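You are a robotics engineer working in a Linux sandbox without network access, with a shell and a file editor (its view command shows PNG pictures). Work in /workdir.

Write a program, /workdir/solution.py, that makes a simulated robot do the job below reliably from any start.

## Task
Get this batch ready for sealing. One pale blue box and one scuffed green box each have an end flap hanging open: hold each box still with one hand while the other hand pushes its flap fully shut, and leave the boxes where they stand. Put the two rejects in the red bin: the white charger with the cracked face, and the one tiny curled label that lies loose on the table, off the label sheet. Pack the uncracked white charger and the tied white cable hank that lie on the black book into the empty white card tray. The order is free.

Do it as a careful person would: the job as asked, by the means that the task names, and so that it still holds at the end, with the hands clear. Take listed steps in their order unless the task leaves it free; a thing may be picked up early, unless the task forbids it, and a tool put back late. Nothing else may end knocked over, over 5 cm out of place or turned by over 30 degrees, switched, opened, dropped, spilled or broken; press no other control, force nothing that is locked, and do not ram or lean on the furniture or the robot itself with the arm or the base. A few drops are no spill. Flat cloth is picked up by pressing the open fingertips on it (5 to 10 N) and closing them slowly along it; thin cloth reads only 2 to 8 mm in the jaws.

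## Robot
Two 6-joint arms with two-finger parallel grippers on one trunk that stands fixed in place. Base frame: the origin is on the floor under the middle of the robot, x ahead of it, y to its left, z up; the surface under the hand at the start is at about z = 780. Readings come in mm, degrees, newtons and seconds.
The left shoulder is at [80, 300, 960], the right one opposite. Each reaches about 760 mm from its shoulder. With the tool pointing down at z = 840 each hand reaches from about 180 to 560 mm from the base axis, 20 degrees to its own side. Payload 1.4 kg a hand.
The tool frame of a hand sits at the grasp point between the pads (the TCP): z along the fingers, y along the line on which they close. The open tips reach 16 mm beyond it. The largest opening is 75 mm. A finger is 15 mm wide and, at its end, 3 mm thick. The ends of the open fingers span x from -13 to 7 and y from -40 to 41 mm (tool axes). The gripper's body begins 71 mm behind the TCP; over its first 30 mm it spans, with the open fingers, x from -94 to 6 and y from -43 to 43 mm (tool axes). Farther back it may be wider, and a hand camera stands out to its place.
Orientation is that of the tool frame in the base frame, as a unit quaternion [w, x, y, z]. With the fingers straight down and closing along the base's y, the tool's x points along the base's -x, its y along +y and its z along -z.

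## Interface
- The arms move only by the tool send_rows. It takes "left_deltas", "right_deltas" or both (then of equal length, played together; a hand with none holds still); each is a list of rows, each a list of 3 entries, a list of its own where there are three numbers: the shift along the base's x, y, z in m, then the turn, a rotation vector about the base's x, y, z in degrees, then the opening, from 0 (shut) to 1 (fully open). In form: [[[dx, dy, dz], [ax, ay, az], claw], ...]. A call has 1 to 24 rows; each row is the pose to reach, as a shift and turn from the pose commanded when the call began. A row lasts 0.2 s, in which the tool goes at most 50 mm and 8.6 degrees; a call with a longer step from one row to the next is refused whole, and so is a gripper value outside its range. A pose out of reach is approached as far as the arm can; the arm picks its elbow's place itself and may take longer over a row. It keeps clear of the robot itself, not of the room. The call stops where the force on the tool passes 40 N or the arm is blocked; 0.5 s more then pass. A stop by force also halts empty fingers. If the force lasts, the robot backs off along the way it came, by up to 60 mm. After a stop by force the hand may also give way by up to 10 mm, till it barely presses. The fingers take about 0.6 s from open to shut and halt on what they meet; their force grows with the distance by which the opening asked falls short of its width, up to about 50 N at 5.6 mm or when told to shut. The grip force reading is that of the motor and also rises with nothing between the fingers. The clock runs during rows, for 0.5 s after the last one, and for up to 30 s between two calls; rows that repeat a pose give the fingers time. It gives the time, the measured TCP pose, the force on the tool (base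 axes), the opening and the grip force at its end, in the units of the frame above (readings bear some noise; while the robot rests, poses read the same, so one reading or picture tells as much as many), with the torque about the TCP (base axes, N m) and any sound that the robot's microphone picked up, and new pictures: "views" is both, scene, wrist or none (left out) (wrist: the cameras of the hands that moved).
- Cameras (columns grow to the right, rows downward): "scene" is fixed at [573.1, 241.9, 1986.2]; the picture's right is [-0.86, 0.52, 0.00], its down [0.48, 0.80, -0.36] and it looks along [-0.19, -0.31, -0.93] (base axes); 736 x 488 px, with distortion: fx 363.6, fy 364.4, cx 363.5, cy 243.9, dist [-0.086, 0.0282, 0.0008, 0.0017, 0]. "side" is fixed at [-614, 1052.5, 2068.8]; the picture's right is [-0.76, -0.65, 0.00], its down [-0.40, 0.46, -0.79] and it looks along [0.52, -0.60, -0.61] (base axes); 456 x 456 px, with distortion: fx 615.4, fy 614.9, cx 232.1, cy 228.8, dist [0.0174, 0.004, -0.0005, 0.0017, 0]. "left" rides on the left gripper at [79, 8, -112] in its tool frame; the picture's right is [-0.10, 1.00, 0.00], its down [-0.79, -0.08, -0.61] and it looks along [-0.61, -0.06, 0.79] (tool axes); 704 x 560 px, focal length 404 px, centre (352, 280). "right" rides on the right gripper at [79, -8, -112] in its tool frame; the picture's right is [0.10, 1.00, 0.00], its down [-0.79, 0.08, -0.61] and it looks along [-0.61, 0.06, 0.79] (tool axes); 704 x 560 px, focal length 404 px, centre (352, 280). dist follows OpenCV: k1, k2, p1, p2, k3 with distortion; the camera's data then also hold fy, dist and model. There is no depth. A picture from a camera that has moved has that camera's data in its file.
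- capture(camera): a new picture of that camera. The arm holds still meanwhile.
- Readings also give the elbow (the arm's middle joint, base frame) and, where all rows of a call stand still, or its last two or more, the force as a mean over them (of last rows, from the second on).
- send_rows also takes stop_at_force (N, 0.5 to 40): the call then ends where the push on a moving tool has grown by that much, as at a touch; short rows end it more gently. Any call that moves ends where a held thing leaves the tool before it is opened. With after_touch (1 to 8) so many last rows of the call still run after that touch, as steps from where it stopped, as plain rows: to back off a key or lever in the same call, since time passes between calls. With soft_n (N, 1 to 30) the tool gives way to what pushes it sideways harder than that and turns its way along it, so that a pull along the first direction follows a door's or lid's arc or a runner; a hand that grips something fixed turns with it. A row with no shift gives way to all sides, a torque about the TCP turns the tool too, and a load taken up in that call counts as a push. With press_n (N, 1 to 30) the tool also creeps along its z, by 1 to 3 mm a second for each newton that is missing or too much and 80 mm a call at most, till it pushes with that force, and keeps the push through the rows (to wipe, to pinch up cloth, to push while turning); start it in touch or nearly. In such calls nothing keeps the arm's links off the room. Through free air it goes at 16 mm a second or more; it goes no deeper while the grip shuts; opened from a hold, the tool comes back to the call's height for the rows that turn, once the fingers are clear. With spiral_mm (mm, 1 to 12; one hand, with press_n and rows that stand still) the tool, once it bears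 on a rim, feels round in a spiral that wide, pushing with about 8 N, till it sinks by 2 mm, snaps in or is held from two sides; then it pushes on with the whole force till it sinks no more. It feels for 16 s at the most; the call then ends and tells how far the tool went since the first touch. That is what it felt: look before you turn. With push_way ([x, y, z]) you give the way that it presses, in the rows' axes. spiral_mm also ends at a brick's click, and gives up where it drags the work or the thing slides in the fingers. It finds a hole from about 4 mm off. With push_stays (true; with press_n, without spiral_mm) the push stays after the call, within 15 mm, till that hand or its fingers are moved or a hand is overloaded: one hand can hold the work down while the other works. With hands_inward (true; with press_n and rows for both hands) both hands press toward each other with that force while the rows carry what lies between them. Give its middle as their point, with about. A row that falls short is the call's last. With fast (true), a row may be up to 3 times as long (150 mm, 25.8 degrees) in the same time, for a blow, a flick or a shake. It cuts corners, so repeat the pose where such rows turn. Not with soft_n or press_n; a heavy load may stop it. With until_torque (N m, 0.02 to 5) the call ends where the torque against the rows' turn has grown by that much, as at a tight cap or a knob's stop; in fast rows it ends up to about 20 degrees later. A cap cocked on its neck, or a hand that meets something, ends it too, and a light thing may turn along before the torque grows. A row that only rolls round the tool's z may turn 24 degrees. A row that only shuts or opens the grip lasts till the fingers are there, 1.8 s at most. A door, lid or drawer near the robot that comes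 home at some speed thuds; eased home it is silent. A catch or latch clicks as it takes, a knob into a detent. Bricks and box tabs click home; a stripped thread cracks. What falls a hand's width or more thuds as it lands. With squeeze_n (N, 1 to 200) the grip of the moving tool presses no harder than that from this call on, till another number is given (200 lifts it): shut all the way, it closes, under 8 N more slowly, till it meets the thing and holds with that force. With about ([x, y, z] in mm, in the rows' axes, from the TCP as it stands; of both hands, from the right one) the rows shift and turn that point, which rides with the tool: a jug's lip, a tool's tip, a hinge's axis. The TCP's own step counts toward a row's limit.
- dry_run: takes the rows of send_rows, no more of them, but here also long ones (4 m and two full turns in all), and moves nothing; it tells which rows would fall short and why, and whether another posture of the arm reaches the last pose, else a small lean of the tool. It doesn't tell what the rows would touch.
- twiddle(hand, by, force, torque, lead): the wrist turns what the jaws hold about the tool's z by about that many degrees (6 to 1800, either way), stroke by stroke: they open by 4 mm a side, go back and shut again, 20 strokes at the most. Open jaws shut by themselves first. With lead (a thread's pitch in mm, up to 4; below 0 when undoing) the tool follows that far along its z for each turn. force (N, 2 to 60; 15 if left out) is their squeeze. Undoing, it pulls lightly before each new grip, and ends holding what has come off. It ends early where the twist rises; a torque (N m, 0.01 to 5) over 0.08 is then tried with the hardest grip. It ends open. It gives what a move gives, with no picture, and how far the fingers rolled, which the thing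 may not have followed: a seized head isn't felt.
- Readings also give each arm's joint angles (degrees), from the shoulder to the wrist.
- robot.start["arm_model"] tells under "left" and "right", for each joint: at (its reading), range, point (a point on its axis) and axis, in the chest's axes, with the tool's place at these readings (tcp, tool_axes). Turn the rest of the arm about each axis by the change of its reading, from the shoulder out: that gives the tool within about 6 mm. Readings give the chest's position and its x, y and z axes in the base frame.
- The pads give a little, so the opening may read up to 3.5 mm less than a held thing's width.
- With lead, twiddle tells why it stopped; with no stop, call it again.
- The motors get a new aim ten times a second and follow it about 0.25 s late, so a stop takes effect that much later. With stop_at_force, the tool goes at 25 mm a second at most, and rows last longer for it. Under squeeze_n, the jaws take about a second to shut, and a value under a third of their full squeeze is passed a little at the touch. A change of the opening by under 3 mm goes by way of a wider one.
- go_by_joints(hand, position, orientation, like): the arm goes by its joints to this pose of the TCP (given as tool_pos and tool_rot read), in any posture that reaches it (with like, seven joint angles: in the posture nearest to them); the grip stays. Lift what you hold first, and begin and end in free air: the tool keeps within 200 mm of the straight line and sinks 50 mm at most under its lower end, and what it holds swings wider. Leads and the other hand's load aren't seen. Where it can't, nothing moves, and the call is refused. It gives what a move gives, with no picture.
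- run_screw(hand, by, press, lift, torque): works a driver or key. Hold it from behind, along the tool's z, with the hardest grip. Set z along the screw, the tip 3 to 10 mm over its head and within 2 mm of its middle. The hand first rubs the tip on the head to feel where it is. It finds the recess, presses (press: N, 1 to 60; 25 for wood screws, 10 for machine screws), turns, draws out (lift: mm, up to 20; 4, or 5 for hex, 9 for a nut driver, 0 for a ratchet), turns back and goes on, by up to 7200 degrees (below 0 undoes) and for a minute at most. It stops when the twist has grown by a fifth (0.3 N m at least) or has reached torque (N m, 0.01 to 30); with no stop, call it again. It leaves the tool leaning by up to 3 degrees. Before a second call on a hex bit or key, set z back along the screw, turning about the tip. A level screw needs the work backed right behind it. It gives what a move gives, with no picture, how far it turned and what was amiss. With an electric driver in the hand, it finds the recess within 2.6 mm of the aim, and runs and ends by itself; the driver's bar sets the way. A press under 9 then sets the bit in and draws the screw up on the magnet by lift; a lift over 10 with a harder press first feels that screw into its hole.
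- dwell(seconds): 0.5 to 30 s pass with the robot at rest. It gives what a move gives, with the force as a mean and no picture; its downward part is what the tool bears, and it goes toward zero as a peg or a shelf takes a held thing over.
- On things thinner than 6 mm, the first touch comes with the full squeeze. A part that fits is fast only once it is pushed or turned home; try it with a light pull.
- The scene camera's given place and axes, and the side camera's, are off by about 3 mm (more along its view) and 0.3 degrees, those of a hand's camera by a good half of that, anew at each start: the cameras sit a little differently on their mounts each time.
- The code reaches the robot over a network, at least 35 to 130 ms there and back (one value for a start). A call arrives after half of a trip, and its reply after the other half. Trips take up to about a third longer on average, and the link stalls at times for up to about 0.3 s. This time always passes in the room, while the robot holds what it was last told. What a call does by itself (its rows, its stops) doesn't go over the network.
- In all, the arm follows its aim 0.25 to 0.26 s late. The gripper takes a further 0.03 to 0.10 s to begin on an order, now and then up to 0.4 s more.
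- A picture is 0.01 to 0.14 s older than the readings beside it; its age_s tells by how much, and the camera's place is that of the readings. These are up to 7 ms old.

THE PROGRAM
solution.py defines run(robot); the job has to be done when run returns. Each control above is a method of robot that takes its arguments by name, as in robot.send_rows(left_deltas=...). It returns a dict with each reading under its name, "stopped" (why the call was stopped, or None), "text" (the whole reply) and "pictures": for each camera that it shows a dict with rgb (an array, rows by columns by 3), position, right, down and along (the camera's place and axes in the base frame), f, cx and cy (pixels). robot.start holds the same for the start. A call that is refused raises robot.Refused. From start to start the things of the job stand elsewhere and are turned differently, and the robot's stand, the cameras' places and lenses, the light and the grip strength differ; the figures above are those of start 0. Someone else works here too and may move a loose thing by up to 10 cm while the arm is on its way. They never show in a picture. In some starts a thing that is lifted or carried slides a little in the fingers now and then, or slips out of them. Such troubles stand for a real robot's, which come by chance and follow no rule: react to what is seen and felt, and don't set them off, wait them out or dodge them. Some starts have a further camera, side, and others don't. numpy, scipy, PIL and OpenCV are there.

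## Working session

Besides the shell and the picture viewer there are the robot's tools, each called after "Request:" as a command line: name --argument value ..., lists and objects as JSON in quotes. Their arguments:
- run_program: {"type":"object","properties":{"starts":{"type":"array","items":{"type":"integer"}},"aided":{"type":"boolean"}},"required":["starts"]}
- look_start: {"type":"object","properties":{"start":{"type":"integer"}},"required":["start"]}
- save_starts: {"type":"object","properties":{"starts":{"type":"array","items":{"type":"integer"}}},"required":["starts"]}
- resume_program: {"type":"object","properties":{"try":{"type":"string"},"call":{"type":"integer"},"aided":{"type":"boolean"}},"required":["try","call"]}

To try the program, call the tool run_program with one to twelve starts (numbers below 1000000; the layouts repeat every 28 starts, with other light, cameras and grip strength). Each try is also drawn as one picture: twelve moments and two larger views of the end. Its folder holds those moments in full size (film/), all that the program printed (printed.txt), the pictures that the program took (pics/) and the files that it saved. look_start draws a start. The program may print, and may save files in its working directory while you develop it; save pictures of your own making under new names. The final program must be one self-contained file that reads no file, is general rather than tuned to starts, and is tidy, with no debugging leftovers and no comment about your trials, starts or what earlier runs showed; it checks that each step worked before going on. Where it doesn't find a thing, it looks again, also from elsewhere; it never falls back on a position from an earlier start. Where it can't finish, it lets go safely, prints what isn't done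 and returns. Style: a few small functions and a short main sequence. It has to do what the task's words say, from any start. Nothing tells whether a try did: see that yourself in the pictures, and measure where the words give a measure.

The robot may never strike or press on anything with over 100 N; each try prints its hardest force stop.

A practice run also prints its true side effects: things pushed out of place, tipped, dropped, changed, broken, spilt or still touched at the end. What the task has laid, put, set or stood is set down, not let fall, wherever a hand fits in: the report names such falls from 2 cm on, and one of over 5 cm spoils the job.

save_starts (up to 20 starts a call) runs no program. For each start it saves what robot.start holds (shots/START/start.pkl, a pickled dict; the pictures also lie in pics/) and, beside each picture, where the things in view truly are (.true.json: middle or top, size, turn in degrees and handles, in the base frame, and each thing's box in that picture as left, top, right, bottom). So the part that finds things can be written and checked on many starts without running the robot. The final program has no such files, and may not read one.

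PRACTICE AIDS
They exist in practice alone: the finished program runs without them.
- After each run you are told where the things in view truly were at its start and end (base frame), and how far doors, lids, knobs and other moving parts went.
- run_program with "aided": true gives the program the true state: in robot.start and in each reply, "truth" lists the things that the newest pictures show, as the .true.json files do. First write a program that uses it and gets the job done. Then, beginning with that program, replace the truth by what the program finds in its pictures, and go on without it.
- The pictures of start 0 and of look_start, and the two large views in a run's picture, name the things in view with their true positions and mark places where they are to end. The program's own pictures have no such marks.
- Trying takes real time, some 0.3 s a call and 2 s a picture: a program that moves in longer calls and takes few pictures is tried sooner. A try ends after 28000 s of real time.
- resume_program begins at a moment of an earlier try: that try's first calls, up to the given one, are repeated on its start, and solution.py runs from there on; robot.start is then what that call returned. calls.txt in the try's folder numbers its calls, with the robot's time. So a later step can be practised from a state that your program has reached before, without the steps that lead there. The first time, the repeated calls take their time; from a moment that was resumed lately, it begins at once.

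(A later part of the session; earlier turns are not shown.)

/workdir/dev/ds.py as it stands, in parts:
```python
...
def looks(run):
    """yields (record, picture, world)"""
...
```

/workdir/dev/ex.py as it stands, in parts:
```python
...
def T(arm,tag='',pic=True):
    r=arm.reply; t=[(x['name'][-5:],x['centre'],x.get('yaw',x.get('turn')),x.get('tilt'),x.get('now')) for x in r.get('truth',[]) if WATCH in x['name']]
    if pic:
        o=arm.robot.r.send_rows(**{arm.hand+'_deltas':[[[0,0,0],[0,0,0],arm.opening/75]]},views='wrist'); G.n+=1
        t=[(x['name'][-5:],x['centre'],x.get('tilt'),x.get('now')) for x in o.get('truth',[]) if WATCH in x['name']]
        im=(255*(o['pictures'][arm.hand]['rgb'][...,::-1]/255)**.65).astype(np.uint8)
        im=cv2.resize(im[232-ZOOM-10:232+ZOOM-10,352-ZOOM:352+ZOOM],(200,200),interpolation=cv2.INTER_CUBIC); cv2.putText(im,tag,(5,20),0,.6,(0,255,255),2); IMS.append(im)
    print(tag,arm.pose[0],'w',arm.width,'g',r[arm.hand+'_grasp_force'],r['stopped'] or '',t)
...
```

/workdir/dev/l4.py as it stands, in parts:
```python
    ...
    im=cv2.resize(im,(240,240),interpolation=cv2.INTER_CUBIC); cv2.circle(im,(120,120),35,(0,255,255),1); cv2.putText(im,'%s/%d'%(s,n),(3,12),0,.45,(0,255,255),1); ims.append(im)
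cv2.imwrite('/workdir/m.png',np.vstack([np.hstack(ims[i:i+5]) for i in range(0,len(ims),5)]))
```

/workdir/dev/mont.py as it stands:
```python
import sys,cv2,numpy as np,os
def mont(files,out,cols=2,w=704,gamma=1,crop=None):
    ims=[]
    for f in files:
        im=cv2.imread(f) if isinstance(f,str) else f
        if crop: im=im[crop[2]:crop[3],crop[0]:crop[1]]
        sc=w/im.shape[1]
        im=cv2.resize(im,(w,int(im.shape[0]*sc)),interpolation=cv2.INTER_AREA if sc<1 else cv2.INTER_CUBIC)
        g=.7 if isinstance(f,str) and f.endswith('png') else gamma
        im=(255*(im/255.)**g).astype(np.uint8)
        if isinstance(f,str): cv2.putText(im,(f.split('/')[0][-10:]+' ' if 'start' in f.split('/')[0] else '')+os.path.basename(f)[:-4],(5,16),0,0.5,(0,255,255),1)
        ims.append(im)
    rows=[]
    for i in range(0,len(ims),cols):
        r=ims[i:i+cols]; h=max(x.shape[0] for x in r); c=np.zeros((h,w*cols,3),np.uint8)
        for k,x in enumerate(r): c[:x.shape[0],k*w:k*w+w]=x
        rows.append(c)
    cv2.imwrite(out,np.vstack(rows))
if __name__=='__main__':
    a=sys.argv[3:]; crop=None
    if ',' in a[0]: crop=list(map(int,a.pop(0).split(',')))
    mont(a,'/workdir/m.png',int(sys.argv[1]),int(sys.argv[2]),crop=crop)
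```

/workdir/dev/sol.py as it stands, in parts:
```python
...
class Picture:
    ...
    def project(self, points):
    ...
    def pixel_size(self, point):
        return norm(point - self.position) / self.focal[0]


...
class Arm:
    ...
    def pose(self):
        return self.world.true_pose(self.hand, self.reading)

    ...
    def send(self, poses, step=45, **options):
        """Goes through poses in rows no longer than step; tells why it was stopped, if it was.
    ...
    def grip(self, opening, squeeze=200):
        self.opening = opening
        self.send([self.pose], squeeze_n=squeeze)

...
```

```bash
cd /workdir/dev; python3 sm.py 032; echo; awk '/> pick_up right label/{f=1} f{print} /> pick_up right cracked/{exit}' ../runs/032_start42/log.txt | cut -c1-220 | head -70
```

```text
== 032_start32 END calls 305 clock 693.2 cpu 236
  @46 !! pick_up right label bin the label stayed behind
  @272 ['stopped in row 1 (right hand): the held thing left the tool; the commanded pose is now the measured one']
  @300    300 LOST [ 475.6 -350.8  799.7] 0.0 stopped in row 5 (right hand): the held thing left the tool; the commanded pose is now the measured one 
  @300 !! pick_up right label bin the label slipped from the fingers
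   lower -0 0 0 -1 1 1 1 2 2 1 0 -2 -1 -2
== 032_start37 END calls 226 clock 505.7 cpu 141
   lower -0 0 -2 -2 -1 1 -1 3
== 032_start38 END calls 248 clock 523.6 cpu 142
   lower -1 0 -2 3 -0 1 -1 1
== 032_start42 END calls 336 clock 922.2 cpu 438
  @117 !! search right label label face down the label was not found
   lower -0 1 -4 2 -1 3 -1 4

> pick_up right label bin @36
  plan_grasp right label [ 475.9 -246.3  797. ] head 110 tilt -0 lean 0 w 32 cost 29 slack 19 1.0s
    37 108.8 r 20 [ 475.9 -246.3  892. ] err [ 3.1 -0.6  3.3] 0.8 F [0.3 0.5 1.8] w 31.9  
  look 38 right True 0.95/41 jump [-0.8 -0.8  1.5] 0.3
  best 38 label [ 485.3 -249.1   89.7] 0.66 d [  6.8  -1.  179.3] 3.8s
  best 38 label [ 478.7 -249.1  -89.6] 0.62 d [ 0.2 -0.9  0. ] 0.7s
    39 116.0 r 2 [ 476.  -247.2  820.1] err [-0.7  0.4 -1.1] 0.2 F [-0.6 -0.2  1.6] w 31.9  
  look 40 right True 0.89/9 jump [-0.8 -0.6  0.3] 0.1
  best 40 label [ 476.8 -249.2  -92. ] 0.63 d [-2.  -0.2 -2.4] 4.9s
    41 122.2 r 1 [ 474.1 -247.3  808.1] err [-1.3  0.  -0.9] 0.6 F [ 1.8 -0.4  0.9] w 31.9 G 
    42 123.1 r 1 [ 474.1 -247.3  802.5] err [2.  0.3 0.7] 0.4 F [ 1.3 -0.1  1.8] w 31.9 G 
    43 124.1 r 1 [ 474.1 -247.3  802.5] err [-2.7 -0.7 -2.1] 0.5 F [-1.4 -0.1  0.1] w 31.9 G 
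    44 124.8 r 1 [ 474.1 -247.3  800.5] err [-1.2 -0.1 -0.4] 0.4 F [-3.5 -1.5  1. ] w 31.9 G 
    45 125.6 r 1 [ 474.1 -247.3  797. ] err [2.9 0.6 2.2] 0.8 F [-1.  -0.5  1.3] w 31.9 G 
    46 126.5 r 1 [ 474.1 -247.3  797. ] err [ 1.8 -0.4  0.3] 0.3 F [-0.4 -0.2  1.8] w 31.9 G 
    47 127.2 r 1 [ 474.1 -247.3  797. ] err [-0.4 -0.4 -0.2] 0.2 F [-3.2 -0.6  0.2] w 31.9 G 
  =lower -0.2063542071396114
    48 129.8 r 1 [ 473.7 -247.7  796.8] err [ 1.4 -0.3  0. ] 0.3 F [-1.7  1.1  1.3] w 0.0 G 
    49 133.3 r 5 [ 474.1 -247.3  892. ] err [ -6.5  -1.5 -10.7] 2.1 F [ 0.7 -0.4 -1.9] w 0.0  
    50 134.1 r 1 [ 474.1 -247.3  892. ] err [0.3 0.8 0.6] 0.2 F [-3.7 -0.9 -2.4] w 0.0  
  look 51 right True 0.89/46 jump [-0.1  0.3  0.7] 0.2
  best 51 label [ 473.9 -246.2 -265.5] 0.37 d  4.1s
> set_down right bin @51
  plan_set_down right bin [ 479.  -446.5  801.9] head 71 tilt -10 lean 0 w 19 cost 8 slack 9 3.5s
    52 144.5 r 10 [ 496.1 -435.3  966. ] err [1.  2.9 9.2] 1.8 F [-6.2  0.8 -2.5] w 0.0  
    53 145.3 r 1 [ 496.1 -435.3  966. ] err [0.1 0.5 1.9] 0.3 F [-10.5   1.5  -3.3] w 0.0  
  best 54 bin [ 489.1 -425.5  160.5] 0.99 d [3. 1. 0.] 0.1s
  best 54 bin [ 488.1 -428.5  160.5] 0.99 d [ 2. -2.  0.] 0.2s
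  =in_place True
  look 54 right True 1.00/18 jump [-0.8 -0.1 -1.3] 0.2
    55 147.1 r 2 [ 484.8 -438.3  941.9] err [ 3.2 -0.2  1.5] 0.7 F [-6.   1.5 -0.7] w 0.0  
  best 56 bin [ 487.6 -428.3  160.6] 0.98 d [-1. -1.  0.] 0.0s
  best 56 bin [ 484.6 -435.3  160.6] 0.98 d [-4. -8.  0.] 0.2s
  =in_place True
  look 56 right True 1.00/17 jump [ 0.  -0.1 -0.3] 0.2
    57 148.9 r 1 [ 483.6 -440.1  929.9] err [-1.7  0.9 -8.5] 1.3 F [ 5.6 -1.1  1.4] w 0.0 G 
    58 149.6 r 1 [ 483.6 -440.1  921.4] err [-0.2 -0.7 -2.9] 0.6 F [ 6.3 -1.   1.5] w 0.0 G 
    59 151.2 r 1 [ 481.8 -445.3  897.9] err [-0.2 -0.3  2.2] 0.4 F [5.2 0.7 0. ] w 0.0 G 
    60 152.1 r 1 [ 481.8 -445.3  897.9] err [-0.  -0.1  2.1] 0.5 F [ 7.8 -1.4  2. ] w 0.0 G 
    61 152.9 r 1 [ 481.8 -445.3  897.9] err [-0.3 -0.   1.8] 0.3 F [-5.   1.2 -0.5] w 0.0 G 
    62 153.7 r 1 [ 481.8 -445.3  897.9] err [ 0.  -0.4  2.8] 0.0 F [0.8 0.8 0.6] w 0.0 G 
    63 154.4 r 1 [ 481.8 -445.8  897.9] err [ 0.6 -0.1  1.1] 0.0 F [-3.5  0.7  1.7] w 0.0 G 
    64 156.6 r 1 [ 481.1 -447.1  865.9] err [ 2.4 -0.2  2.4] 0.6 F [0.6 0.3 1. ] w 0.0 G 
    65 157.3 r 1 [ 481.1 -447.1  865.9] err [-1.  -0.2 -1.7] 0.3 F [1.4 1.2 1.2] w 0.0 G 
    66 159.3 r 1 [ 481.1 -447.1  833.9] err [ 1.  -0.8 -0.4] 0.3 F [-3.3  1.7  1.4] w 0.0 G 
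    67 161.4 r 1 [ 481.1 -447.1  801.9] err [ 0.9 -0.1  1.4] 0.5 F [ 3.3 -0.7  0.9] w 0.0 G 
  =lower 1.448262611256041
    68 162.4 r 1 [ 482.  -447.2  803.4] err [-0.9 -0.2 -1.3] 0.2 F [ 1.2 -0.4  1. ] w 18.9 G 
    70 168.5 r 6 [ 498.2 -435.9  966. ] err [-2.7 -1.1 -9.5] 1.1 F [10.7 -1.8  2.6] w 18.9  
  look 71 right True 1.00/15 jump [-0.2  0.1 -0.8] 0.1
  =lies_there False
    72 172.6 r 16 [ 452.  -441.2  956.3] err [ 0.4  1.7 -0.8] 1.0 F [ 2.7 -0.8 -0.5] w 74.8  
  look 73 right True 0.91/32 jump [0.5 0.9 0.3] 0.1
  =lies_there False
> search right label label face down @73
    74 173.9 r 2 [ 454.5 -442.1  937.6] err [0.4 0.1 3.3] 0.6 F [ 4.7 -0.4  1.9] w 74.8  
  look 75 right True 1.00/26 jump [0.2 0.2 0.1] 0.0
  best 75 label [ 604.1 -417.2  -14.7] 0.44 d  4.4s
  best 75 label face down [ 594.4 -411.2 -107.1] 0.51 d  3.7s
    76 185.8 r 16 [ 115.1 -537.7  972.8] err [ 0.5 -0.8  1.1] 1.1 F [ 1.5 -2.4  0.7] w 74.8  
    79 192.3 r 26 [ 574.8 -297.1  960.2] err [-2.2 -0.2  4.5] 0.7 F [-2.1 -0.3 -0.1] w 74.8  
  look 80 right True 0.90/21 jump [-0.5 -0.6  0.4] 0.2
  best 80 label [ 661.  -384.5  162.6] 0.67 d  3.5s
  best 80 label face down [ 655.8 -389.6  -47.6] 0.62 d  3.3s
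    81 201.7 r 9 [ 474.3 -368.1  967.1] err [ 1.8  0.6 -8.3] 0.7 F [4.4 0.3 0.1] w 74.8  
    82 202.4 r 1 [ 474.3 -368.1  967.1] err [-1.3  1.2 -1.3] 0.5 F [-6.   2.4 -3.4] w 74.8  
  look 83 right True 0.96/47 jump [-0.2 -0.1  0.4] 0.2
  best 83 label [ 620.5 -306.4   74.9] 0.43 d  3.7s
  best 83 label face down [ 618.7 -304.8  -92.6] 0.56 d  3.0s
    84 210.8 r 5 [ 437.2 -473.   967.1] err [ 0.9 -1.2 -0.4] 0.2 F [ 1.4 -0.2 -0.6] w 74.8  
```

```bash
cd /workdir/dev; awk '/> pick_up right label/{f=1} f{print} /> pick_up right cracked/{exit}' ../runs/032_start32/log.txt | grep -v plan_route | cut -c1-200 | head -130
```

```text
> pick_up right label bin @36
  plan_grasp right label [ 476.7 -351.3  797.5] head -0 tilt 5 lean 0 w 32 cost 7 slack 25 0.4s
    37 105.5 r 5 [ 472.1 -351.3  892.5] err [-0.9 -1.3 -0.8] 0.4 F [ 1.9 -1.5  1.4] w 32.3  
  look 38 right True 0.90/48 jump [-0.1 -0.2 -0.3] 0.1
  best 38 label [ 478.1 -351.4  -87.6] 0.85 d [ 0.  -0.1  2.4] 4.1s
    39 112.1 r 2 [ 476.7 -351.5  820.6] err [1.4 1.  1.3] 0.2 F [-5.6 -0.2  2.3] w 32.3  
  look 40 right True 0.85/27 jump [-0.5 -0.1  0.3] 0.1
  best 40 label [ 477.6 -351.4  -89.7] 0.75 d [-0.6  0.  -2. ] 4.7s
    41 118.4 r 1 [ 476.2 -351.4  808.6] err [ 1.4  1.  -1.9] 0.4 F [0.1 0.1 2. ] w 32.3 G 
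    42 119.2 r 1 [ 476.2 -351.4  803. ] err [0.1 0.8 1.4] 0.3 F [3.2 0.3 0.9] w 32.3 G 
    43 120.2 r 1 [ 476.2 -351.4  797.5] err [-0.7  0.2 -0.4] 0.2 F [0.5 0.1 1.4] w 32.3 G 
  =lower -0.4238824853858887
    44 125.8 r 1 [ 475.4 -351.2  797. ] err [-0.4 -0.8 -0.8] 0.5 F [0.9 0.1 2.3] w 13.6 G 
    45 129.4 r 5 [ 471.5 -351.4  892.5] err [ -3.9  -0.2 -12.8] 1.7 F [ 5.6  1.  -1.8] w 0.0  
    46 130.1 r 1 [ 471.5 -351.4  892.5] err [ 0.4 -0.8  1.5] 0.2 F [ 2.2 -0.2 -2.9] w 0.0  
  look 47 right True 0.93/57 jump [-0.3  1.2 -0.2] 0.2
  best 47 label [ 477.6 -352.1   89.2] 0.75 d  3.6s
!! pick_up right label bin the label stayed behind
> pick_up right label bin @47
  plan_grasp right label [ 478.7 -352.1  797.8] head -1 tilt 10 lean 0 w 32 cost 9 slack 33 0.4s
    48 135.4 r 3 [ 469.5 -352.   892.8] err [1.3 2.  4.5] 0.9 F [5.9 1.5 1.1] w 32.0  
  look 49 right True 0.90/51 jump [0.1 0.2 0.4] 0.1
  best 49 label [ 477.9 -352.    89.6] 0.77 d [0.3 0.2 0.4] 4.3s
    50 142.3 r 2 [ 479.1 -352.   820.9] err [ 0.9 -0.8  7.7] 1.3 F [-3.9  0.4  2.1] w 32.0  
    51 143.1 r 1 [ 479.1 -352.   820.9] err [-2.7  0.1 -3.7] 0.6 F [-4.5 -0.9  1.2] w 32.0  
    52 143.9 r 1 [ 479.1 -352.   820.9] err [-0.8 -0.4 -1.3] 0.2 F [-8.  -0.4  0.6] w 32.0  
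  look 53 right True 0.83/30 jump [ 0.3 -1.2 -0.2] 0.2
  best 53 label [ 477.6 -351.8   88.3] 0.72 d [-0.3  0.2 -1.2] 4.8s
    54 150.0 r 1 [ 478.8 -351.8  808.9] err [ 4.6 -1.4  4.8] 0.8 F [1.  0.  1.6] w 32.0 G 
    55 151.0 r 1 [ 478.8 -351.8  808.9] err [ 0.4 -0.4 -0.2] 0.2 F [2.7 0.1 1.8] w 32.0 G 
    56 152.0 r 1 [ 478.8 -351.8  803.3] err [-0.8 -0.3  0.8] 0.1 F [ 0.2 -0.3  2.2] w 32.0 G 
    57 152.9 r 1 [ 478.8 -351.8  797.8] err [0.1 0.1 0.1] 0.1 F [ 0.6 -0.5  2.2] w 32.0 G 
  =lower 0.08313727465451848
    58 155.5 r 1 [ 478.9 -351.7  797.9] err [-0.5  0.7 -1.5] 0.4 F [-3.   0.1  1.9] w 0.0 G 
    59 159.1 r 5 [ 469.6 -351.5  892.8] err [ -4.    1.9 -11.5] 1.9 F [ 0.4 -0.3 -2.6] w 0.0  
    60 159.8 r 1 [ 469.6 -351.5  892.8] err [-0.6  0.9  0.8] 0.3 F [ 0.5 -0.2 -1.5] w 0.0  
  look 61 right True 0.94/62 jump [-0.5  0.6  0.3] 0.1
  best 61 label [ 478.2 -351.9   89.2] 0.78 d  3.9s
!! pick_up right label bin the label stayed behind
> pick_up right label bin @61
  plan_grasp right label [ 479.4 -351.9  797.8] head -1 tilt 10 lean 0 w 32 cost 9 slack 33 0.4s
    62 165.5 r 3 [ 470.2 -351.8  892.8] err [0.4 0.1 2.9] 0.6 F [-0.8  1.  -1. ] w 32.0  
  look 63 right True 0.87/52 jump [-0.   0.6  0.2] 0.1
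  best 63 label [ 478.  -352.4   88.8] 0.78 d [-0.1 -0.5 -0.4] 4.1s
    64 172.3 r 2 [ 479.2 -352.5  820.9] err [ 4.8 -2.2 10.5] 1.5 F [-5.7  1.6  1.3] w 32.0  
    65 173.1 r 1 [ 479.2 -352.5  820.9] err [-1.2 -0.3 -1.1] 0.2 F [ 0.8 -0.5  1.8] w 32.0  
  look 66 right True 0.83/29 jump [ 0.1  0.2 -0.2] 0.1
  best 66 label [ 477.9 -352.1   87.6] 0.72 d [-0.2  0.4 -1.2] 4.9s
    67 179.4 r 1 [ 479.  -352.1  808.9] err [ 0.5  0.1 -0.6] 0.3 F [-2.2  0.4  1.9] w 32.0 G 
    68 180.4 r 1 [ 479.  -352.1  803.3] err [0.8 0.2 0.6] 0.3 F [ 0.1 -0.3  2. ] w 32.0 G 
    69 181.4 r 1 [ 479.  -352.1  797.8] err [0.7 0.9 0.4] 0.4 F [0.1 0.  2.3] w 32.0 G 
  =lower 0.364180471648865
    70 184.0 r 1 [ 479.8 -351.2  798.2] err [ 0.1 -0.1 -1.5] 0.3 F [ 3.3 -0.7  2.3] w 0.0 G 
    71 187.6 r 5 [ 469.9 -351.7  892.8] err [ -6.    1.5 -13. ] 1.6 F [-0.1  0.2 -1.7] w 0.0  
    72 188.3 r 1 [ 469.9 -351.7  892.8] err [1.  0.4 1.4] 0.1 F [-2.1  0.9 -2.6] w 0.0  
  look 73 right True 0.94/62 jump [-0.2  0.2  0.1] 0.1
  best 73 label [ 478.2 -352.1   89.3] 0.77 d  3.7s
!! pick_up right label bin the label stayed behind
> pick_up right label bin @73
  plan_grasp right label [ 479.4 -352.1  797.8] head -1 tilt 10 lean 0 w 32 cost 9 slack 33 0.3s
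    74 193.7 r 3 [ 470.2 -352.   892.8] err [ 1. -1.  2.] 0.3 F [ 3.2  0.1 -0.8] w 32.0  
  look 75 right True 0.92/51 jump [-0.   0.5  0.4] 0.1
  best 75 label [ 478.1 -352.4   88.1] 0.77 d [-0.2 -0.4 -1.2] 4.5s
    76 200.8 r 2 [ 479.3 -352.5  820.9] err [ 3.8 -0.7 10.5] 1.6 F [0.7 0.2 2.6] w 32.0  
    77 201.5 r 1 [ 479.3 -352.5  820.9] err [ 0.3  0.5 -0.7] 0.2 F [4.9 0.  1.5] w 32.0  
  look 78 right True 0.83/29 jump [-0.4 -0.4 -0.2] 0.1
  best 78 label [ 477.8 -352.    88. ] 0.73 d [-0.3  0.4 -0.1] 4.6s
    79 207.5 r 1 [ 479.  -352.1  808.9] err [ 0.  -0.9  0.4] 0.2 F [0.4 0.3 1.4] w 32.0 G 
    80 208.5 r 1 [ 479.  -352.1  803.3] err [-1.3 -0.6 -0.6] 0.6 F [ 0.8 -0.2  1. ] w 32.0 G 
    81 209.4 r 1 [ 479.  -352.1  797.8] err [-0.1 -0.3 -1.5] 0.5 F [ 0.7 -0.8  2.2] w 32.0 G 
  =lower -1.4832836599084658
    82 211.8 r 1 [ 478.8 -352.3  796.3] err [0.5 0.7 0.5] 0.2 F [ 1.  -1.1  1.3] w 0.0 G 
    83 215.4 r 5 [ 469.8 -351.8  892.8] err [ -4.3   1.6 -11.2] 1.9 F [ 0.5  0.8 -2.2] w 0.0  
    84 216.2 r 1 [ 469.8 -351.8  892.8] err [-0.2 -0.7  0.3] 0.4 F [-0.6 -0.3 -2.3] w 0.0  
  look 85 right True 0.90/62 jump [-0.1  0.2 -0.1] 0.1
  best 85 label [ 478.3 -352.    89.7] 0.78 d  4.0s
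!! pick_up right label bin the label stayed behind
> pick_up right cracked charger bin @85
```

```bash
cd /workdir/dev; awk '/> pick_up right label/{f=1} f{print} /> pick_up right cracked/{exit}' ../runs/024_start32/log.txt | grep -v plan_route | cut -c1-200 | head -40; for r in ../runs/02[34]_start* ../runs/032*; do echo -n "$(basename $r) "; awk '/> pick_up right label/{f=1} f&&/plan_grasp/{match($0,/head.*/); p=substr($0,RSTART,32)} f&&/=lower/{l=$2; getline; match($0,/w [0-9.]+/); a=substr($0,RSTART,RLENGTH); z=$0; getline; match($0,/w [0-9.]+/); print p,"low",substr(l,1,4),a,substr($0,RSTART,RLENGTH); exit}' $r/log.txt; done
```

```text
> pick_up right label bin @38
  plan_grasp right label [ 477.2 -351.4  797.5] head -2 tilt 5 lean 0 w 32 cost 6 slack 25 0.3s
    39 105.2 r 5 [ 472.5 -351.2  892.5] err [ 2.  -1.3  0.9] 0.8 F [ 0.8 -0.4  1.7] w 32.3  
  look 40 right True 0.88/48 jump [-0.1 -0.2  0.2] 0.1
  best 40 label [ 478.4 -351.4  -90.9] 0.52 d [-0.2  0.   0.8] 1.2s
    41 109.0 r 2 [ 477.  -351.4  820.6] err [ 0.6 -0.4  0.8] 0.4 F [0.4 0.5 1.8] w 32.3  
  look 42 right True 0.82/28 jump [-0.1 -0.5 -0.3] 0.2
  best 42 label [ 477.9 -351.9  -86.4] 0.39 d [-0.5 -0.5  4.5] 0.9s
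    43 111.3 r 1 [ 476.5 -352.   808.6] err [ 0.8 -1.3 -0.9] 0.4 F [ 4.6 -0.5  0.9] w 32.3 G 
    44 112.3 r 1 [ 476.5 -352.   803. ] err [-0.8  1.9  0.8] 0.3 F [ 0.1 -0.6  2. ] w 32.3 G 
    45 113.0 r 1 [ 476.5 -352.   803. ] err [-2.9  1.6 -4. ] 1.1 F [-4.4  1.2 -0.9] w 32.3 G 
    46 113.8 r 1 [ 476.5 -352.   799. ] err [ 0.2  0.1 -0.1] 0.4 F [-3.4  0.3 -0.2] w 32.3 G 
    47 114.6 r 1 [ 476.5 -352.   797.5] err [ 2.1  0.7 -0.8] 0.3 F [ 6.5 -0.4  0.5] w 32.3 G 
    48 115.5 r 1 [ 476.5 -352.   796.6] err [ 1.5 -0.8 -0.3] 0.7 F [-1.3  1.6  0.7] w 32.3 G 
  =lower -1.1305525531071225
    49 117.7 r 1 [ 478.  -352.8  796.3] err [-2.2 -0.7  0.1] 0.5 F [ 5.4 -0.3  0.8] w 11.9 G 
    50 LOST [ 469.9 -352.4  810.9] 0.0 stopped in row 7 (right hand): the held thing left the tool; the commanded pose is now the measured one 
!! pick_up right label bin the label slipped from the fingers
    51 122.4 r 2 [ 471.9 -352.3  892.5] err [-2.7 -0.5 -9.8] 1.3 F [-3.2  0.3 -3.5] w 0.0  
    52 123.2 r 1 [ 471.9 -352.3  892.5] err [-0.1  0.2  1.2] 0.2 F [-0.5  0.1 -3.1] w 0.0  
> pick_up right label bin @52
  plan_grasp right label [ 469.9 -352.4  797. ] head 90 tilt -0 lean 0 w 32 cost 7 slack 23 0.3s
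    53 127.3 r 16 [ 469.9 -352.4  892. ] err [ 3.  -0.3  5.5] 1.6 F [ 2.9 -0.2  0.7] w 32.0  
    54 128.1 r 1 [ 469.9 -352.4  892. ] err [-1.5  0.  -3.3] 0.5 F [ 6.8 -0.9  0.5] w 32.0  
  look 55 right True 1.00/20 jump [0.2 0.4 0.6] 0.1
  best 55 label [ 464.2 -354.6 -133.6] 0.48 d [  -5.7   -2.2 -133.6] 1.3s
  plan_grasp right label [ 462.2 -352.7  797.8] head -44 tilt 10 lean 0 w 32 cost 11 slack 33 0.3s
    56 135.0 r 23 [ 455.5 -346.3  892.8] err [0.5 4.1 2.9] 1.8 F [ 1.1  0.4 -0.4] w 32.0  
  look 57 right True 0.98/48 jump [-0.7  1.6  0.8] 0.3
  best 57 label [ 464.6 -356.2 -132.9] 0.51 d [ 0.4 -1.6  0.8] 1.2s
    58 138.8 r 2 [ 462.5 -354.3  820.9] err [ 4.  -0.3  8.2] 1.5 F [0.7 0.2 1.9] w 32.0  
    59 139.6 r 1 [ 462.5 -354.3  820.9] err [-0.4 -0.6  0.6] 0.4 F [1.3 0.3 2.3] w 32.0  
  look 60 right True 1.00/14 jump [0.2 0.1 0.1] 0.1
  best 60 label [ 464.4 -356.2 -131.7] 0.50 d [-0.2  0.   1.2] 1.0s
    61 141.9 r 1 [ 462.3 -354.4  808.9] err [-0.4 -2.6 -0.3] 0.1 F [-3.2  1.9  2.4] w 32.0 G 
    62 142.7 r 1 [ 462.3 -354.4  808.6] err [-0.9 -0.5 -1.7] 0.4 F [ 0.2 -0.7  1.2] w 32.0 G 
    63 143.5 r 1 [ 462.3 -354.4  803.3] err [-0.5 -0.8  0.8] 0.2 F [ 0.3 -1.   2.4] w 32.0 G 
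    64 144.4 r 1 [ 462.3 -354.4  797.8] err [ 0.2 -0.4 -0.6] 0.3 F [ 1.7 -0.9  2.5] w 32.0 G 
  =lower -0.6024881766509225
    65 147.0 r 1 [ 462.4 -354.7  797.2] err [-0.9 -0.4  0.1] 0.5 F [-1.7  0.1  2.4] w 0.0 G 
023_start29 head 6 tilt 5 lean 0 w 32 cost 6 low 0.33 w 11.8 w 11.8
023_start34 head -2 tilt -0 lean 0 w 32 cost low 0.65 w 11.9 w 11.9
023_start35 head -0 tilt -0 lean 0 w 32 cost low -1.1 w 12.0 w 12.0
023_start41 head 1 tilt 5 lean 0 w 32 cost 6 low 0.76 w 11.8 w 11.8
024_start28 head 2 tilt -0 lean 0 w 32 cost  low -0.5 w 12.0 w 12.0
024_start30 head 2 tilt -0 lean 0 w 32 cost  low 1.60 w 11.8 w 11.8
024_start31 head 6 tilt 30 lean 0 w 32 cost  low 1.11 w 11.5 w 11.5
024_start32 head -2 tilt 5 lean 0 w 32 cost  low -1.1 w 11.9 w 7
024_start33 head 0 tilt -0 lean 0 w 32 cost  low 0.62 w 11.8 w 11.8
024_start36 head -0 tilt 5 lean 0 w 32 cost  low 0.38 w 11.9 w 11.9
024_start37 head 0 tilt 25 lean -16 w 32 cos low -0.1 w 0.0 w 32.0
024_start38 024_start39 head -4 tilt 10 lean 0 w 32 cost low 0.08 w 12.2 w 12.2
024_start40 head 2 tilt -0 lean 0 w 32 cost  low -0.0 w 12.0 w 12.0
024_start42 head 6 tilt 10 lean -8 w 32 cost low 0.58 w 0.0 w 31.9
024_start43 head -2 tilt -0 lean 0 w 32 cost low 0.08 w 11.8 w 11.8
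032_start32 head -0 tilt 5 lean 0 w 32 cost  low -0.4 w 13.6 w 0.0
032_start37 head 121 tilt -10 lean 0 w 32 co low -0.4 w 0.0 w 0.0
032_start38 head 2 tilt -0 lean 0 w 32 cost  low -0.6 w 11.7 w 11.7
032_start42 head 110 tilt -0 lean 0 w 32 cos low -0.2 w 0.0 w 0.0
```

```bash
cd /workdir/dev; cat ex.py; cat ds.py; ls ../runs/032_start32/ | head -8; ls ../runs/032_start32/pics | head -30
```

```text
"""python3 ex.py RUN LOOKN body.py : solution.py = sol + wrap + restored state + body(robot, left, right, world)"""
import sys,pickle,base64
from sol import *
run,n,body=sys.argv[1],int(sys.argv[2]),sys.argv[3]
L=pickle.load(open('/workdir/runs/%s/looks.pkl'%run,'rb'))
l=[x for x in L if x['n']<=n][-1]
arms={x['cam']:{k:x['arm'][k] for k in('zero','eye')} for x in L if x['arm']}
w={k:v for k,v in l['world'].items() if k in('state','cov','places','bases','flaps')}
blob=base64.b64encode(pickle.dumps((w,arms))).decode()
src=open('sol.py').read()+open('wrap.py').read()+'''
import base64
def T(arm,tag='',pic=True):
    r=arm.reply; t=[(x['name'][-5:],x['centre'],x.get('yaw',x.get('turn')),x.get('tilt'),x.get('now')) for x in r.get('truth',[]) if WATCH in x['name']]
    if pic:
        o=arm.robot.r.send_rows(**{arm.hand+'_deltas':[[[0,0,0],[0,0,0],arm.opening/75]]},views='wrist'); G.n+=1
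        t=[(x['name'][-5:],x['centre'],x.get('tilt'),x.get('now')) for x in o.get('truth',[]) if WATCH in x['name']]
        im=(255*(o['pictures'][arm.hand]['rgb'][...,::-1]/255)**.65).astype(np.uint8)
        im=cv2.resize(im[232-ZOOM-10:232+ZOOM-10,352-ZOOM:352+ZOOM],(200,200),interpolation=cv2.INTER_CUBIC); cv2.putText(im,tag,(5,20),0,.6,(0,255,255),2); IMS.append(im)
    print(tag,arm.pose[0],'w',arm.width,'g',r[arm.hand+'_grasp_force'],r['stopped'] or '',t)
IMS=[]; WATCH='stray'; ZOOM=60
def run(robot):
    robot=Proxy(robot); w,eyes=pickle.loads(base64.b64decode(%r)); world=World(); world.__dict__.update(w); arms=[]
    start=robot.start if 'left_tool_pos' in robot.start else robot.r.dwell(seconds=.5)
    for h in('left','right'):
        a=Arm.__new__(Arm); a.robot,a.world,a.hand=robot,world,h; a.load=None; a.way_down,a.preload,a.berth=[],None,2; a.note(start); a.opening=a.width
        a.eye,a.zero=eyes[h]['eye'],eyes[h]['zero']; a.seen_from=a.reading; arms.append(a)
    arms[0].other,arms[1].other=arms[::-1]
    try: body(robot,*arms,world)
    except Exception: print(traceback.format_exc()[-900:])
    if IMS:
        ims=IMS+[0*IMS[0]]*(-len(IMS)%%8); cv2.imwrite('x.png',np.vstack([np.hstack(ims[i:i+8]) for i in range(0,len(ims),8)]))
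    for l in G.looks:
        if l['arm'] and l['arm']['load']: l['arm']['load'] = tuple(l['arm']['load'])[:3] + (None,)
    pickle.dump(G.looks, open('looks.pkl', 'wb'))
'''%blob+open(body).read()
open('/workdir/solution.py','w').write(src)
from tv import *
from mont import mont
import pickle,glob,json,os,re
def looks(run):
    """yields (record, picture, world)"""
    D='/workdir/runs/'+run; L=pickle.load(open(D+'/looks.pkl','rb'))
    F=sorted(f for f in glob.glob(D+'/pics/*.png') if not os.path.basename(f).startswith('000'))
    zero={l['cam']:l['arm']['zero'] for l in L if l['arm']}; eye={l['cam']:l['arm']['eye'] for l in L if l['arm']}
    for l in L:
        if 'k' not in l: continue
        def get(l=l):
            f=F[l['k']]; assert l['cam'] in f,(f,l['cam'])
            d=json.load(open(f[:-4]+'.json')); d['rgb']=cv2.imread(f)[...,::-1].copy(); p=Picture(d); p.rgb=d['rgb']
            W=World(); W.__dict__.update(l['world'])
            if l['arm']:
                a=l['arm']; p.position,p.axes=eye[l['cam']]; p.tones-=zero[l['cam']]
                for h in hand_hulls(75 if not a['zero'].any() else a['width']): p.blank(h,4)
                if a['load']: ld=Load(*a['load'][:3],None); p.raw=p.tones.copy(); p.blank(corners(ld),14)
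            p.position,p.axes=l['position'],l['axes']
            if not l['arm']: p.tones-=table_tone([p])
            return p,W
        yield l,get
def truth_of(run): return load_start(int(run.split('start')[1])%28)[1]
def rect(p,place,z,rx,ry,res):
    X,Y=np.meshgrid(np.arange(-rx,rx,res),np.arange(-ry,ry,res))
    P=np.stack([X,Y,0*X],-1)@rot('z',place[2]).T+(*place[:2],z); uv=p.project(P).astype(np.float32)-.5
    return cv2.remap(p.rgb[...,::-1].copy(),uv[...,0],uv[...,1],cv2.INTER_CUBIC)
def bests(run,name):
    o={}
    for l in open('/workdir/runs/%s/log.txt'%run):
        m=re.match(r'  best (\d+) %s \[(.*?)\] ([-\d.]+)'%name,l)
        if m: o.setdefault(int(m[1]),(np.array(m[2].split(),float),float(m[3])))
    return o
calls.txt
film
film.png
log.txt
looks.pkl
pics
printed.txt
solution.py
000_left.json
000_left.png
000_right.json
000_right.png
000_scene.json
000_scene.png
000_side.json
000_side.png
006_scene.json
006_scene.png
011_left.json
011_left.png
013_left.json
013_left.png
017_left.json
017_left.png
021_left.json
021_left.png
031_right.json
031_right.png
035_right.json
035_right.png
037_right.json
037_right.png
041_right.json
041_right.png
044_scene.json
044_scene.png
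046_right.json
046_right.png
```

```bash
cd /workdir/runs/032_start32; sed -n 40,48p calls.txt | cut -c1-250; grep -n "label\|LOST\|left the" log.txt | sed -n 28,80p | cut -c1-170; python3 - <<'E'
import cv2,numpy as np,glob
import sys; sys.path.insert(0,'/workdir/dev')
from ds import *
ims=[]
for l,get in looks('032_start32'):
    if l['cam']=='right' and (37<l['n']<64 or l['n']>250):
        p,W=get(); u=p.project(np.array([478,-352,782.]))
        if not(40<u[0]<660 and 40<u[1]<520): continue
        k=p.pixel_size(np.array([478,-352,782.])); r=int(22/k)
        im=cv2.getRectSubPix(p.rgb[...,::-1].copy(),(2*r,2*r),tuple(map(float,u))); im=(255*(cv2.resize(im,(200,200),interpolation=cv2.INTER_CUBIC)/255)**.7).astype(np.uint8)
        cv2.putText(im,str(l['n']),(3,15),0,.5,(0,255,255),1); ims.append(im)
ims+=[0*ims[0]]*(-len(ims)%7); cv2.imwrite('/workdir/m.png',np.vstack([np.hstack(ims[i:i+7]) for i in range(0,len(ims),7)]))
E
```

```text
40 112.2 s capture
41 118.4 s send_rows
42 119.2 s send_rows
43 120.2 s send_rows
44 125.8 s send_rows
45 129.4 s send_rows
46 130.1 s send_rows
47 130.2 s capture
48 135.4 s send_rows
398:> pick_up right label bin @246
399:  plan_grasp right label [ 482.3 -352.1  797. ] head -0 tilt -0 lean 0 w 32 cost 7 slack 14 0.3s
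403:  best 249 label [ 476.5 -351.9   89.6] 0.76 d [-1.9  0.2 -0.1] 4.3s
406:  best 251 label [ 477.  -351.5   88.8] 0.72 d [ 0.6  0.3 -0.8] 5.9s
415:  best 258 label [ 476.7 -351.9   89.7] 0.76 d  4.4s
416:!! pick_up right label bin the label stayed behind
417:> pick_up right label bin @258
418:  plan_grasp right label [ 480.7 -351.9  797. ] head -0 tilt -0 lean 0 w 32 cost 5 slack 15 0.4s
421:  best 260 label [ 477.1 -351.4   89.3] 0.76 d [ 0.4  0.5 -0.4] 4.2s
427:  best 265 label [ 477.1 -351.6   88.2] 0.74 d [ 0.  -0.2 -1.2] 6.3s
435:   272 614.5 r 1 [ 480.7 -352.2  794.8] err [ 1.  -0.2  0.7] 0.5 F [ 3.   0.  -0.2] w 0.0 G ['stopped in row 1 (right hand): the held thing left the tool; the command
438:  best 274 label [ 476.5 -352.1   88.9] 0.75 d  4.2s
439:!! pick_up right label bin the label stayed behind
440:> pick_up right label bin @274
441:  plan_grasp right label [ 480.5 -352.2  797. ] head -1 tilt -0 lean 0 w 32 cost 5 slack 15 0.4s
444:  best 276 label [ 476.8 -352.1   88.9] 0.76 d [ 0.4  0.  -0.1] 4.4s
448:  best 279 label [ 477.2 -351.9   88.5] 0.75 d [ 0.4  0.2 -0.4] 5.2s
459:  best 288 label [ 476.8 -352.1   90.1] 0.76 d  4.3s
460:!! pick_up right label bin the label stayed behind
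461:> pick_up right label bin @288
462:  plan_grasp right label [ 480.8 -352.1  797. ] head 0 tilt -0 lean 0 w 32 cost 5 slack 15 0.4s
465:  best 290 label [ 476.8 -352.1   88.4] 0.76 d [-0.   0.  -1.7] 4.7s
469:  best 293 label [ 477.2 -351.9   88.4] 0.74 d [0.4 0.2 0. ] 5.6s
477:   300 LOST [ 475.6 -350.8  799.7] 0.0 stopped in row 5 (right hand): the held thing left the tool; the commanded pose is now the measured one 
478:!! pick_up right label bin the label slipped from the fingers
```

View /workdir/m.png

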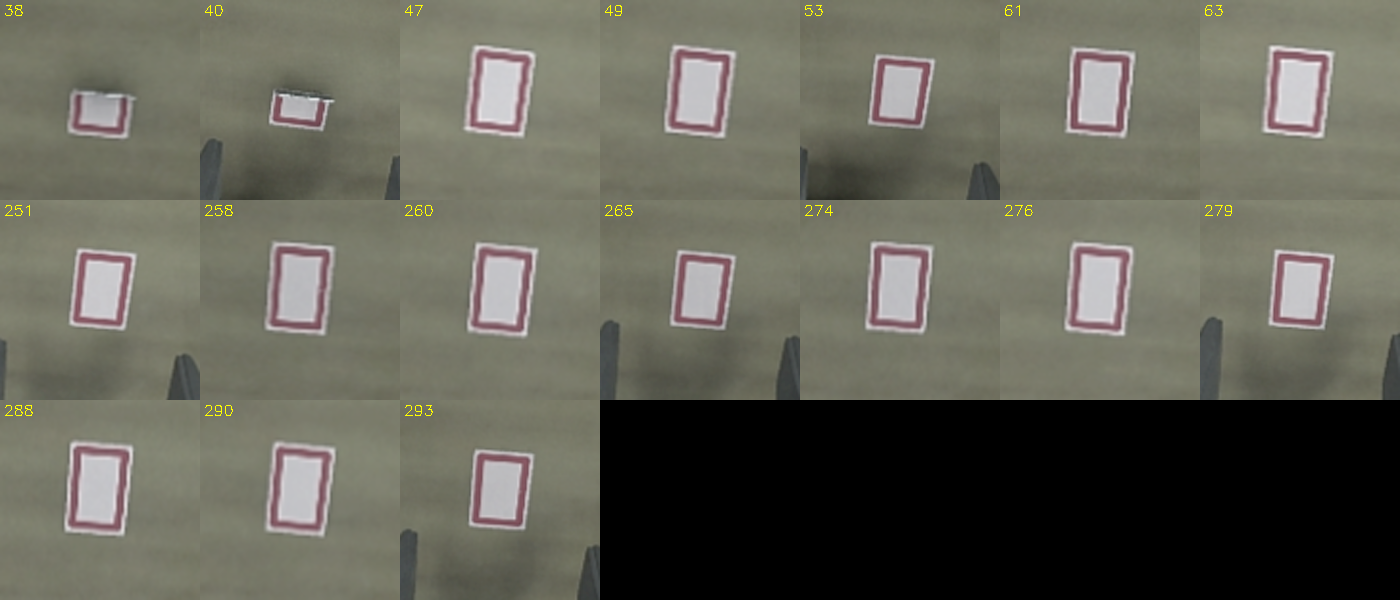

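```bash
cd /workdir/dev; cat > b.py <<'E'
def body(robot,left,right,world):
    a=right
    T(a,'0')
    a.grip(0,2); print(a.reply['clock'],a.reply['text'][:600]); 
    T(a,'g')
    p,R=a.pose
    for k in (2,4,6,8,10,14,20,30):
        a.send([(a.pose[0]*(0,0,1)+p*(1,1,0)+(0,0,3),R)],8); T(a,'u%d'%k)
E
python3 ex.py 032_start32 40 b.py
```

```text
(no output)
```

Request:
resume_program --try "032_start32" --call 44 --aided true

```text
start 32: the program ran to its end; ended at 141 s after 19 calls; force stops 0; side effects: none; picture: runs/033_start32/film.png
truly, at the start (base frame, mm): unsealed speaker box middle [570.0, -210.0, 811.0], turned -90.0 degrees; flap of the unsealed speaker box middle [479.0, -210.0, 801.0], turned to 51.4 degrees (shut 0.0, open 70.0); scuffed charger box middle [420.0, -40.0, 799.0], turned 0.0 degrees; flap of the scuffed charger box middle [420.0, -128.0, 802.0], turned to 47.6 degrees (shut 0.0, open 70.0); cracked wall charger middle [532.0, -370.0, 793.0], turned -15.0 degrees; reject bin top [502.0, -577.0, 784.0], turned 144.0 degrees; curled stray label middle [480.0, -350.0, 780.0], turned -90.0 degrees; wall charger middle [596.0, 219.0, 806.0], turned -74.0 degrees; card tray inside top [578.0, 36.0, 782.0], turned -159.0 degrees; tied cable hank middle [515.0, 207.0, 801.0], turned -169.0 degrees; curled stray label end middle [474.0, -350.0, 784.0], turned to -64.0 degrees (shut 0.0, open 90.0); tally book middle [550.0, 270.0, 786.0], turned 0.0 degrees; pocket speaker middle [576.0, -210.0, 805.0], turned -90.0 degrees; rear flap of the scuffed charger box middle [420.0, 34.0, 796.0], turned to 0.0 degrees (shut 0.0, open 70.0); reject bin middle [502.0, -577.0, 842.0], turned 144.0 degrees; flap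 of the sealed charger box marked c middle [702.0, -321.0, 832.0], turned to 0.0 degrees (shut 0.0, open 70.0)
truly, at the end (base frame, mm): unsealed speaker box middle [570.0, -210.0, 811.0], turned -90.0 degrees; flap of the unsealed speaker box middle [479.0, -210.0, 801.0], turned to 51.4 degrees (shut 0.0, open 70.0); scuffed charger box middle [420.0, -40.0, 799.0], turned 0.0 degrees; flap of the scuffed charger box middle [420.0, -128.0, 802.0], turned to 47.6 degrees (shut 0.0, open 70.0); cracked wall charger middle [532.0, -370.0, 793.0], turned -15.0 degrees; reject bin top [502.0, -577.0, 784.0], turned 144.0 degrees; curled stray label middle [480.0, -350.0, 780.0], turned -90.0 degrees; wall charger middle [596.0, 219.0, 806.0], turned -74.0 degrees; card tray inside top [578.0, 36.0, 782.0], turned -159.0 degrees; tied cable hank middle [515.0, 207.0, 801.0], turned -169.0 degrees; curled stray label end middle [471.0, -350.0, 780.0], turned to 0.0 degrees (shut 0.0, open 90.0); pocket speaker middle [576.0, -210.0, 805.0], turned -90.0 degrees; flap of the sealed charger box marked b middle [698.0, -319.0, 799.0], turned to 0.0 degrees (shut 0.0, open 70.0); flap of the sealed charger box marked c middle [702.0, -321.0, 832.0], turned to 0.0 degrees (shut 0.0, open 70.0); reject bin middle [502.0, -577.0, 842.0], turned 144.0 degrees; flap of the sealed speaker box marked d middle [709.0, -430.0, 812.0], turned to 0.0 degrees (shut 0.0, open 70.0)
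truly, parts that move: flap of the unsealed speaker box turns from 0 (shut) to 70 (open) degrees: 51.4 at the start, 51.4 to 51.4 on the way, 51.4 at the end; flap of the scuffed charger box turns from 0 (shut) to 70 (open) degrees: 47.6 at the start, 47.6 to 47.6 on the way, 47.6 at the end; curled stray label end turns from 0 (shut) to 90 (open) degrees: -64 at the start, -64 to 0 on the way, 0 at the end; rear flap of the scuffed charger box turns from 0 (shut) to 70 (open) degrees: 0 at the start, 0 to 0 on the way, 0 at the end; flap of the sealed charger box marked c turns from 0 (shut) to 70 (open) degrees: 0 at the start, 0 to 0 on the way, 0 at the end; flap of the sealed charger box marked b turns from 0 (shut) to 70 (open) degrees: 0 at the start, 0 to 0 on the way, 0 at the end; flap of the sealed speaker box marked f turns from 0 (shut) to 70 (open) degrees: -0 at the start, -0 to -0 on the way, -0 at the end; end of the label in the first column of the first  turns from 0 (shut) to 90 (open) degrees: -0 at the start, -0 to -0 on the way, -0 at the end
0 [ 474.9 -351.8  796.3] w 13.6 g 1.5  [('label', [480.0, -350.0, 780.0], 0, None), ('l end', [471.0, -350.0, 780.0], None, 0.0)]
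128.0 clock: 128.0
left_tool_pos: [102.6, 549.3, 978.7]
left_tool_rot: [0.063, -0.643, 0.761, 0.053]
left_ft_force: [-0.5, 1.6, 0.3]
left_mean force: [-0.06, 0.7, -0.44]
left_torque: [0.01, -0.01, 0.0]
left_width: 75.1
left_grasp_force: 0.1
left_joint angles: [-80.3, -3.3, 0.0, 107.2, 66.6, 90.0, 0.1]
left_elbow: [60.8, 304.9, 1223.9]
right_tool_pos: [473.2, -350.2, 797.0]
right_tool_rot: [0.05, -0.029, 0.998, -0.025]
right_ft_force: [-0.1, 0.1, 1.9]
right_mean force: [-1.71, 0.25, 1.76]
right_torque: [0.03, 0.04, 0.0]
right_width: 0.0
right_grasp_force: 25.4
right_joint angles: [-5.2, 44.6, 0.0, 84
g [ 474.9 -352.3  796.4] w 0.0 g 25.4  [('label', [480.0, -350.0, 780.0], 0, None), ('l end', [471.0, -350.0, 780.0], None, 0.0)]
u2 [ 474.9 -352.9  796.6] w 0.0 g 26.0  [('label', [480.0, -350.0, 780.0], 0, None), ('l end', [471.0, -350.0, 780.0], None, 0.0)]
u4 [ 473.4 -351.5  797.1] w 0.0 g 25.7  [('label', [480.0, -350.0, 780.0], 0, None), ('l end', [471.0, -350.0, 780.0], None, 0.0)]
u6 [ 471.6 -352.3  797.4] w 0.0 g 26.0  [('label', [480.0, -350.0, 780.0], 0, None), ('l end', [471.0, -350.0, 780.0], None, 0.0)]
u8 [ 474.7 -352.5  799.7] w 0.0 g 25.8  [('label', [480.0, -350.0, 780.0], 0, None), ('l end', [471.0, -350.0, 780.0], None, 0.0)]
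u10 [ 474.5 -352.3  800.8] w 0.0 g 25.8  [('label', [480.0, -350.0, 780.0], 0, None), ('l end', [471.0, -350.0, 780.0], None, 0.0)]
u14 [ 476.3 -352.2  803.2] w 0.0 g 25.8  [('label', [480.0, -350.0, 780.0], 0, None), ('l end', [471.0, -350.0, 780.0], None, 0.0)]
u20 [ 476.4 -352.5  807.5] w 0.0 g 25.8  [('label', [480.0, -350.0, 780.0], 0, None), ('l end', [471.0, -350.0, 780.0], None, 0.0)]
u30 [ 471.5 -351.2  810.3] w 0.0 g 25.6  [('label', [480.0, -350.0, 780.0], 0, None), ('l end', [471.0, -350.0, 780.0], None, 0.0)]
```

```bash
cd /workdir/dev; cat > b.py <<'E'
def body(robot,left,right,world):
    a=right
    T(a,'0')
    for w in (26,22,19,16,13,10):
        a.grip(w,2); print(a.reply['clock'],end=' '); T(a,'g%d'%w)
    print([x for x in a.reply['truth'] if 'stray' in x['name']])
E
python3 ex.py 032_start32 40 b.py; grep -n "send_rows" -m3 ../runs/032_start32/printed.txt
```

```text
(no output)
```

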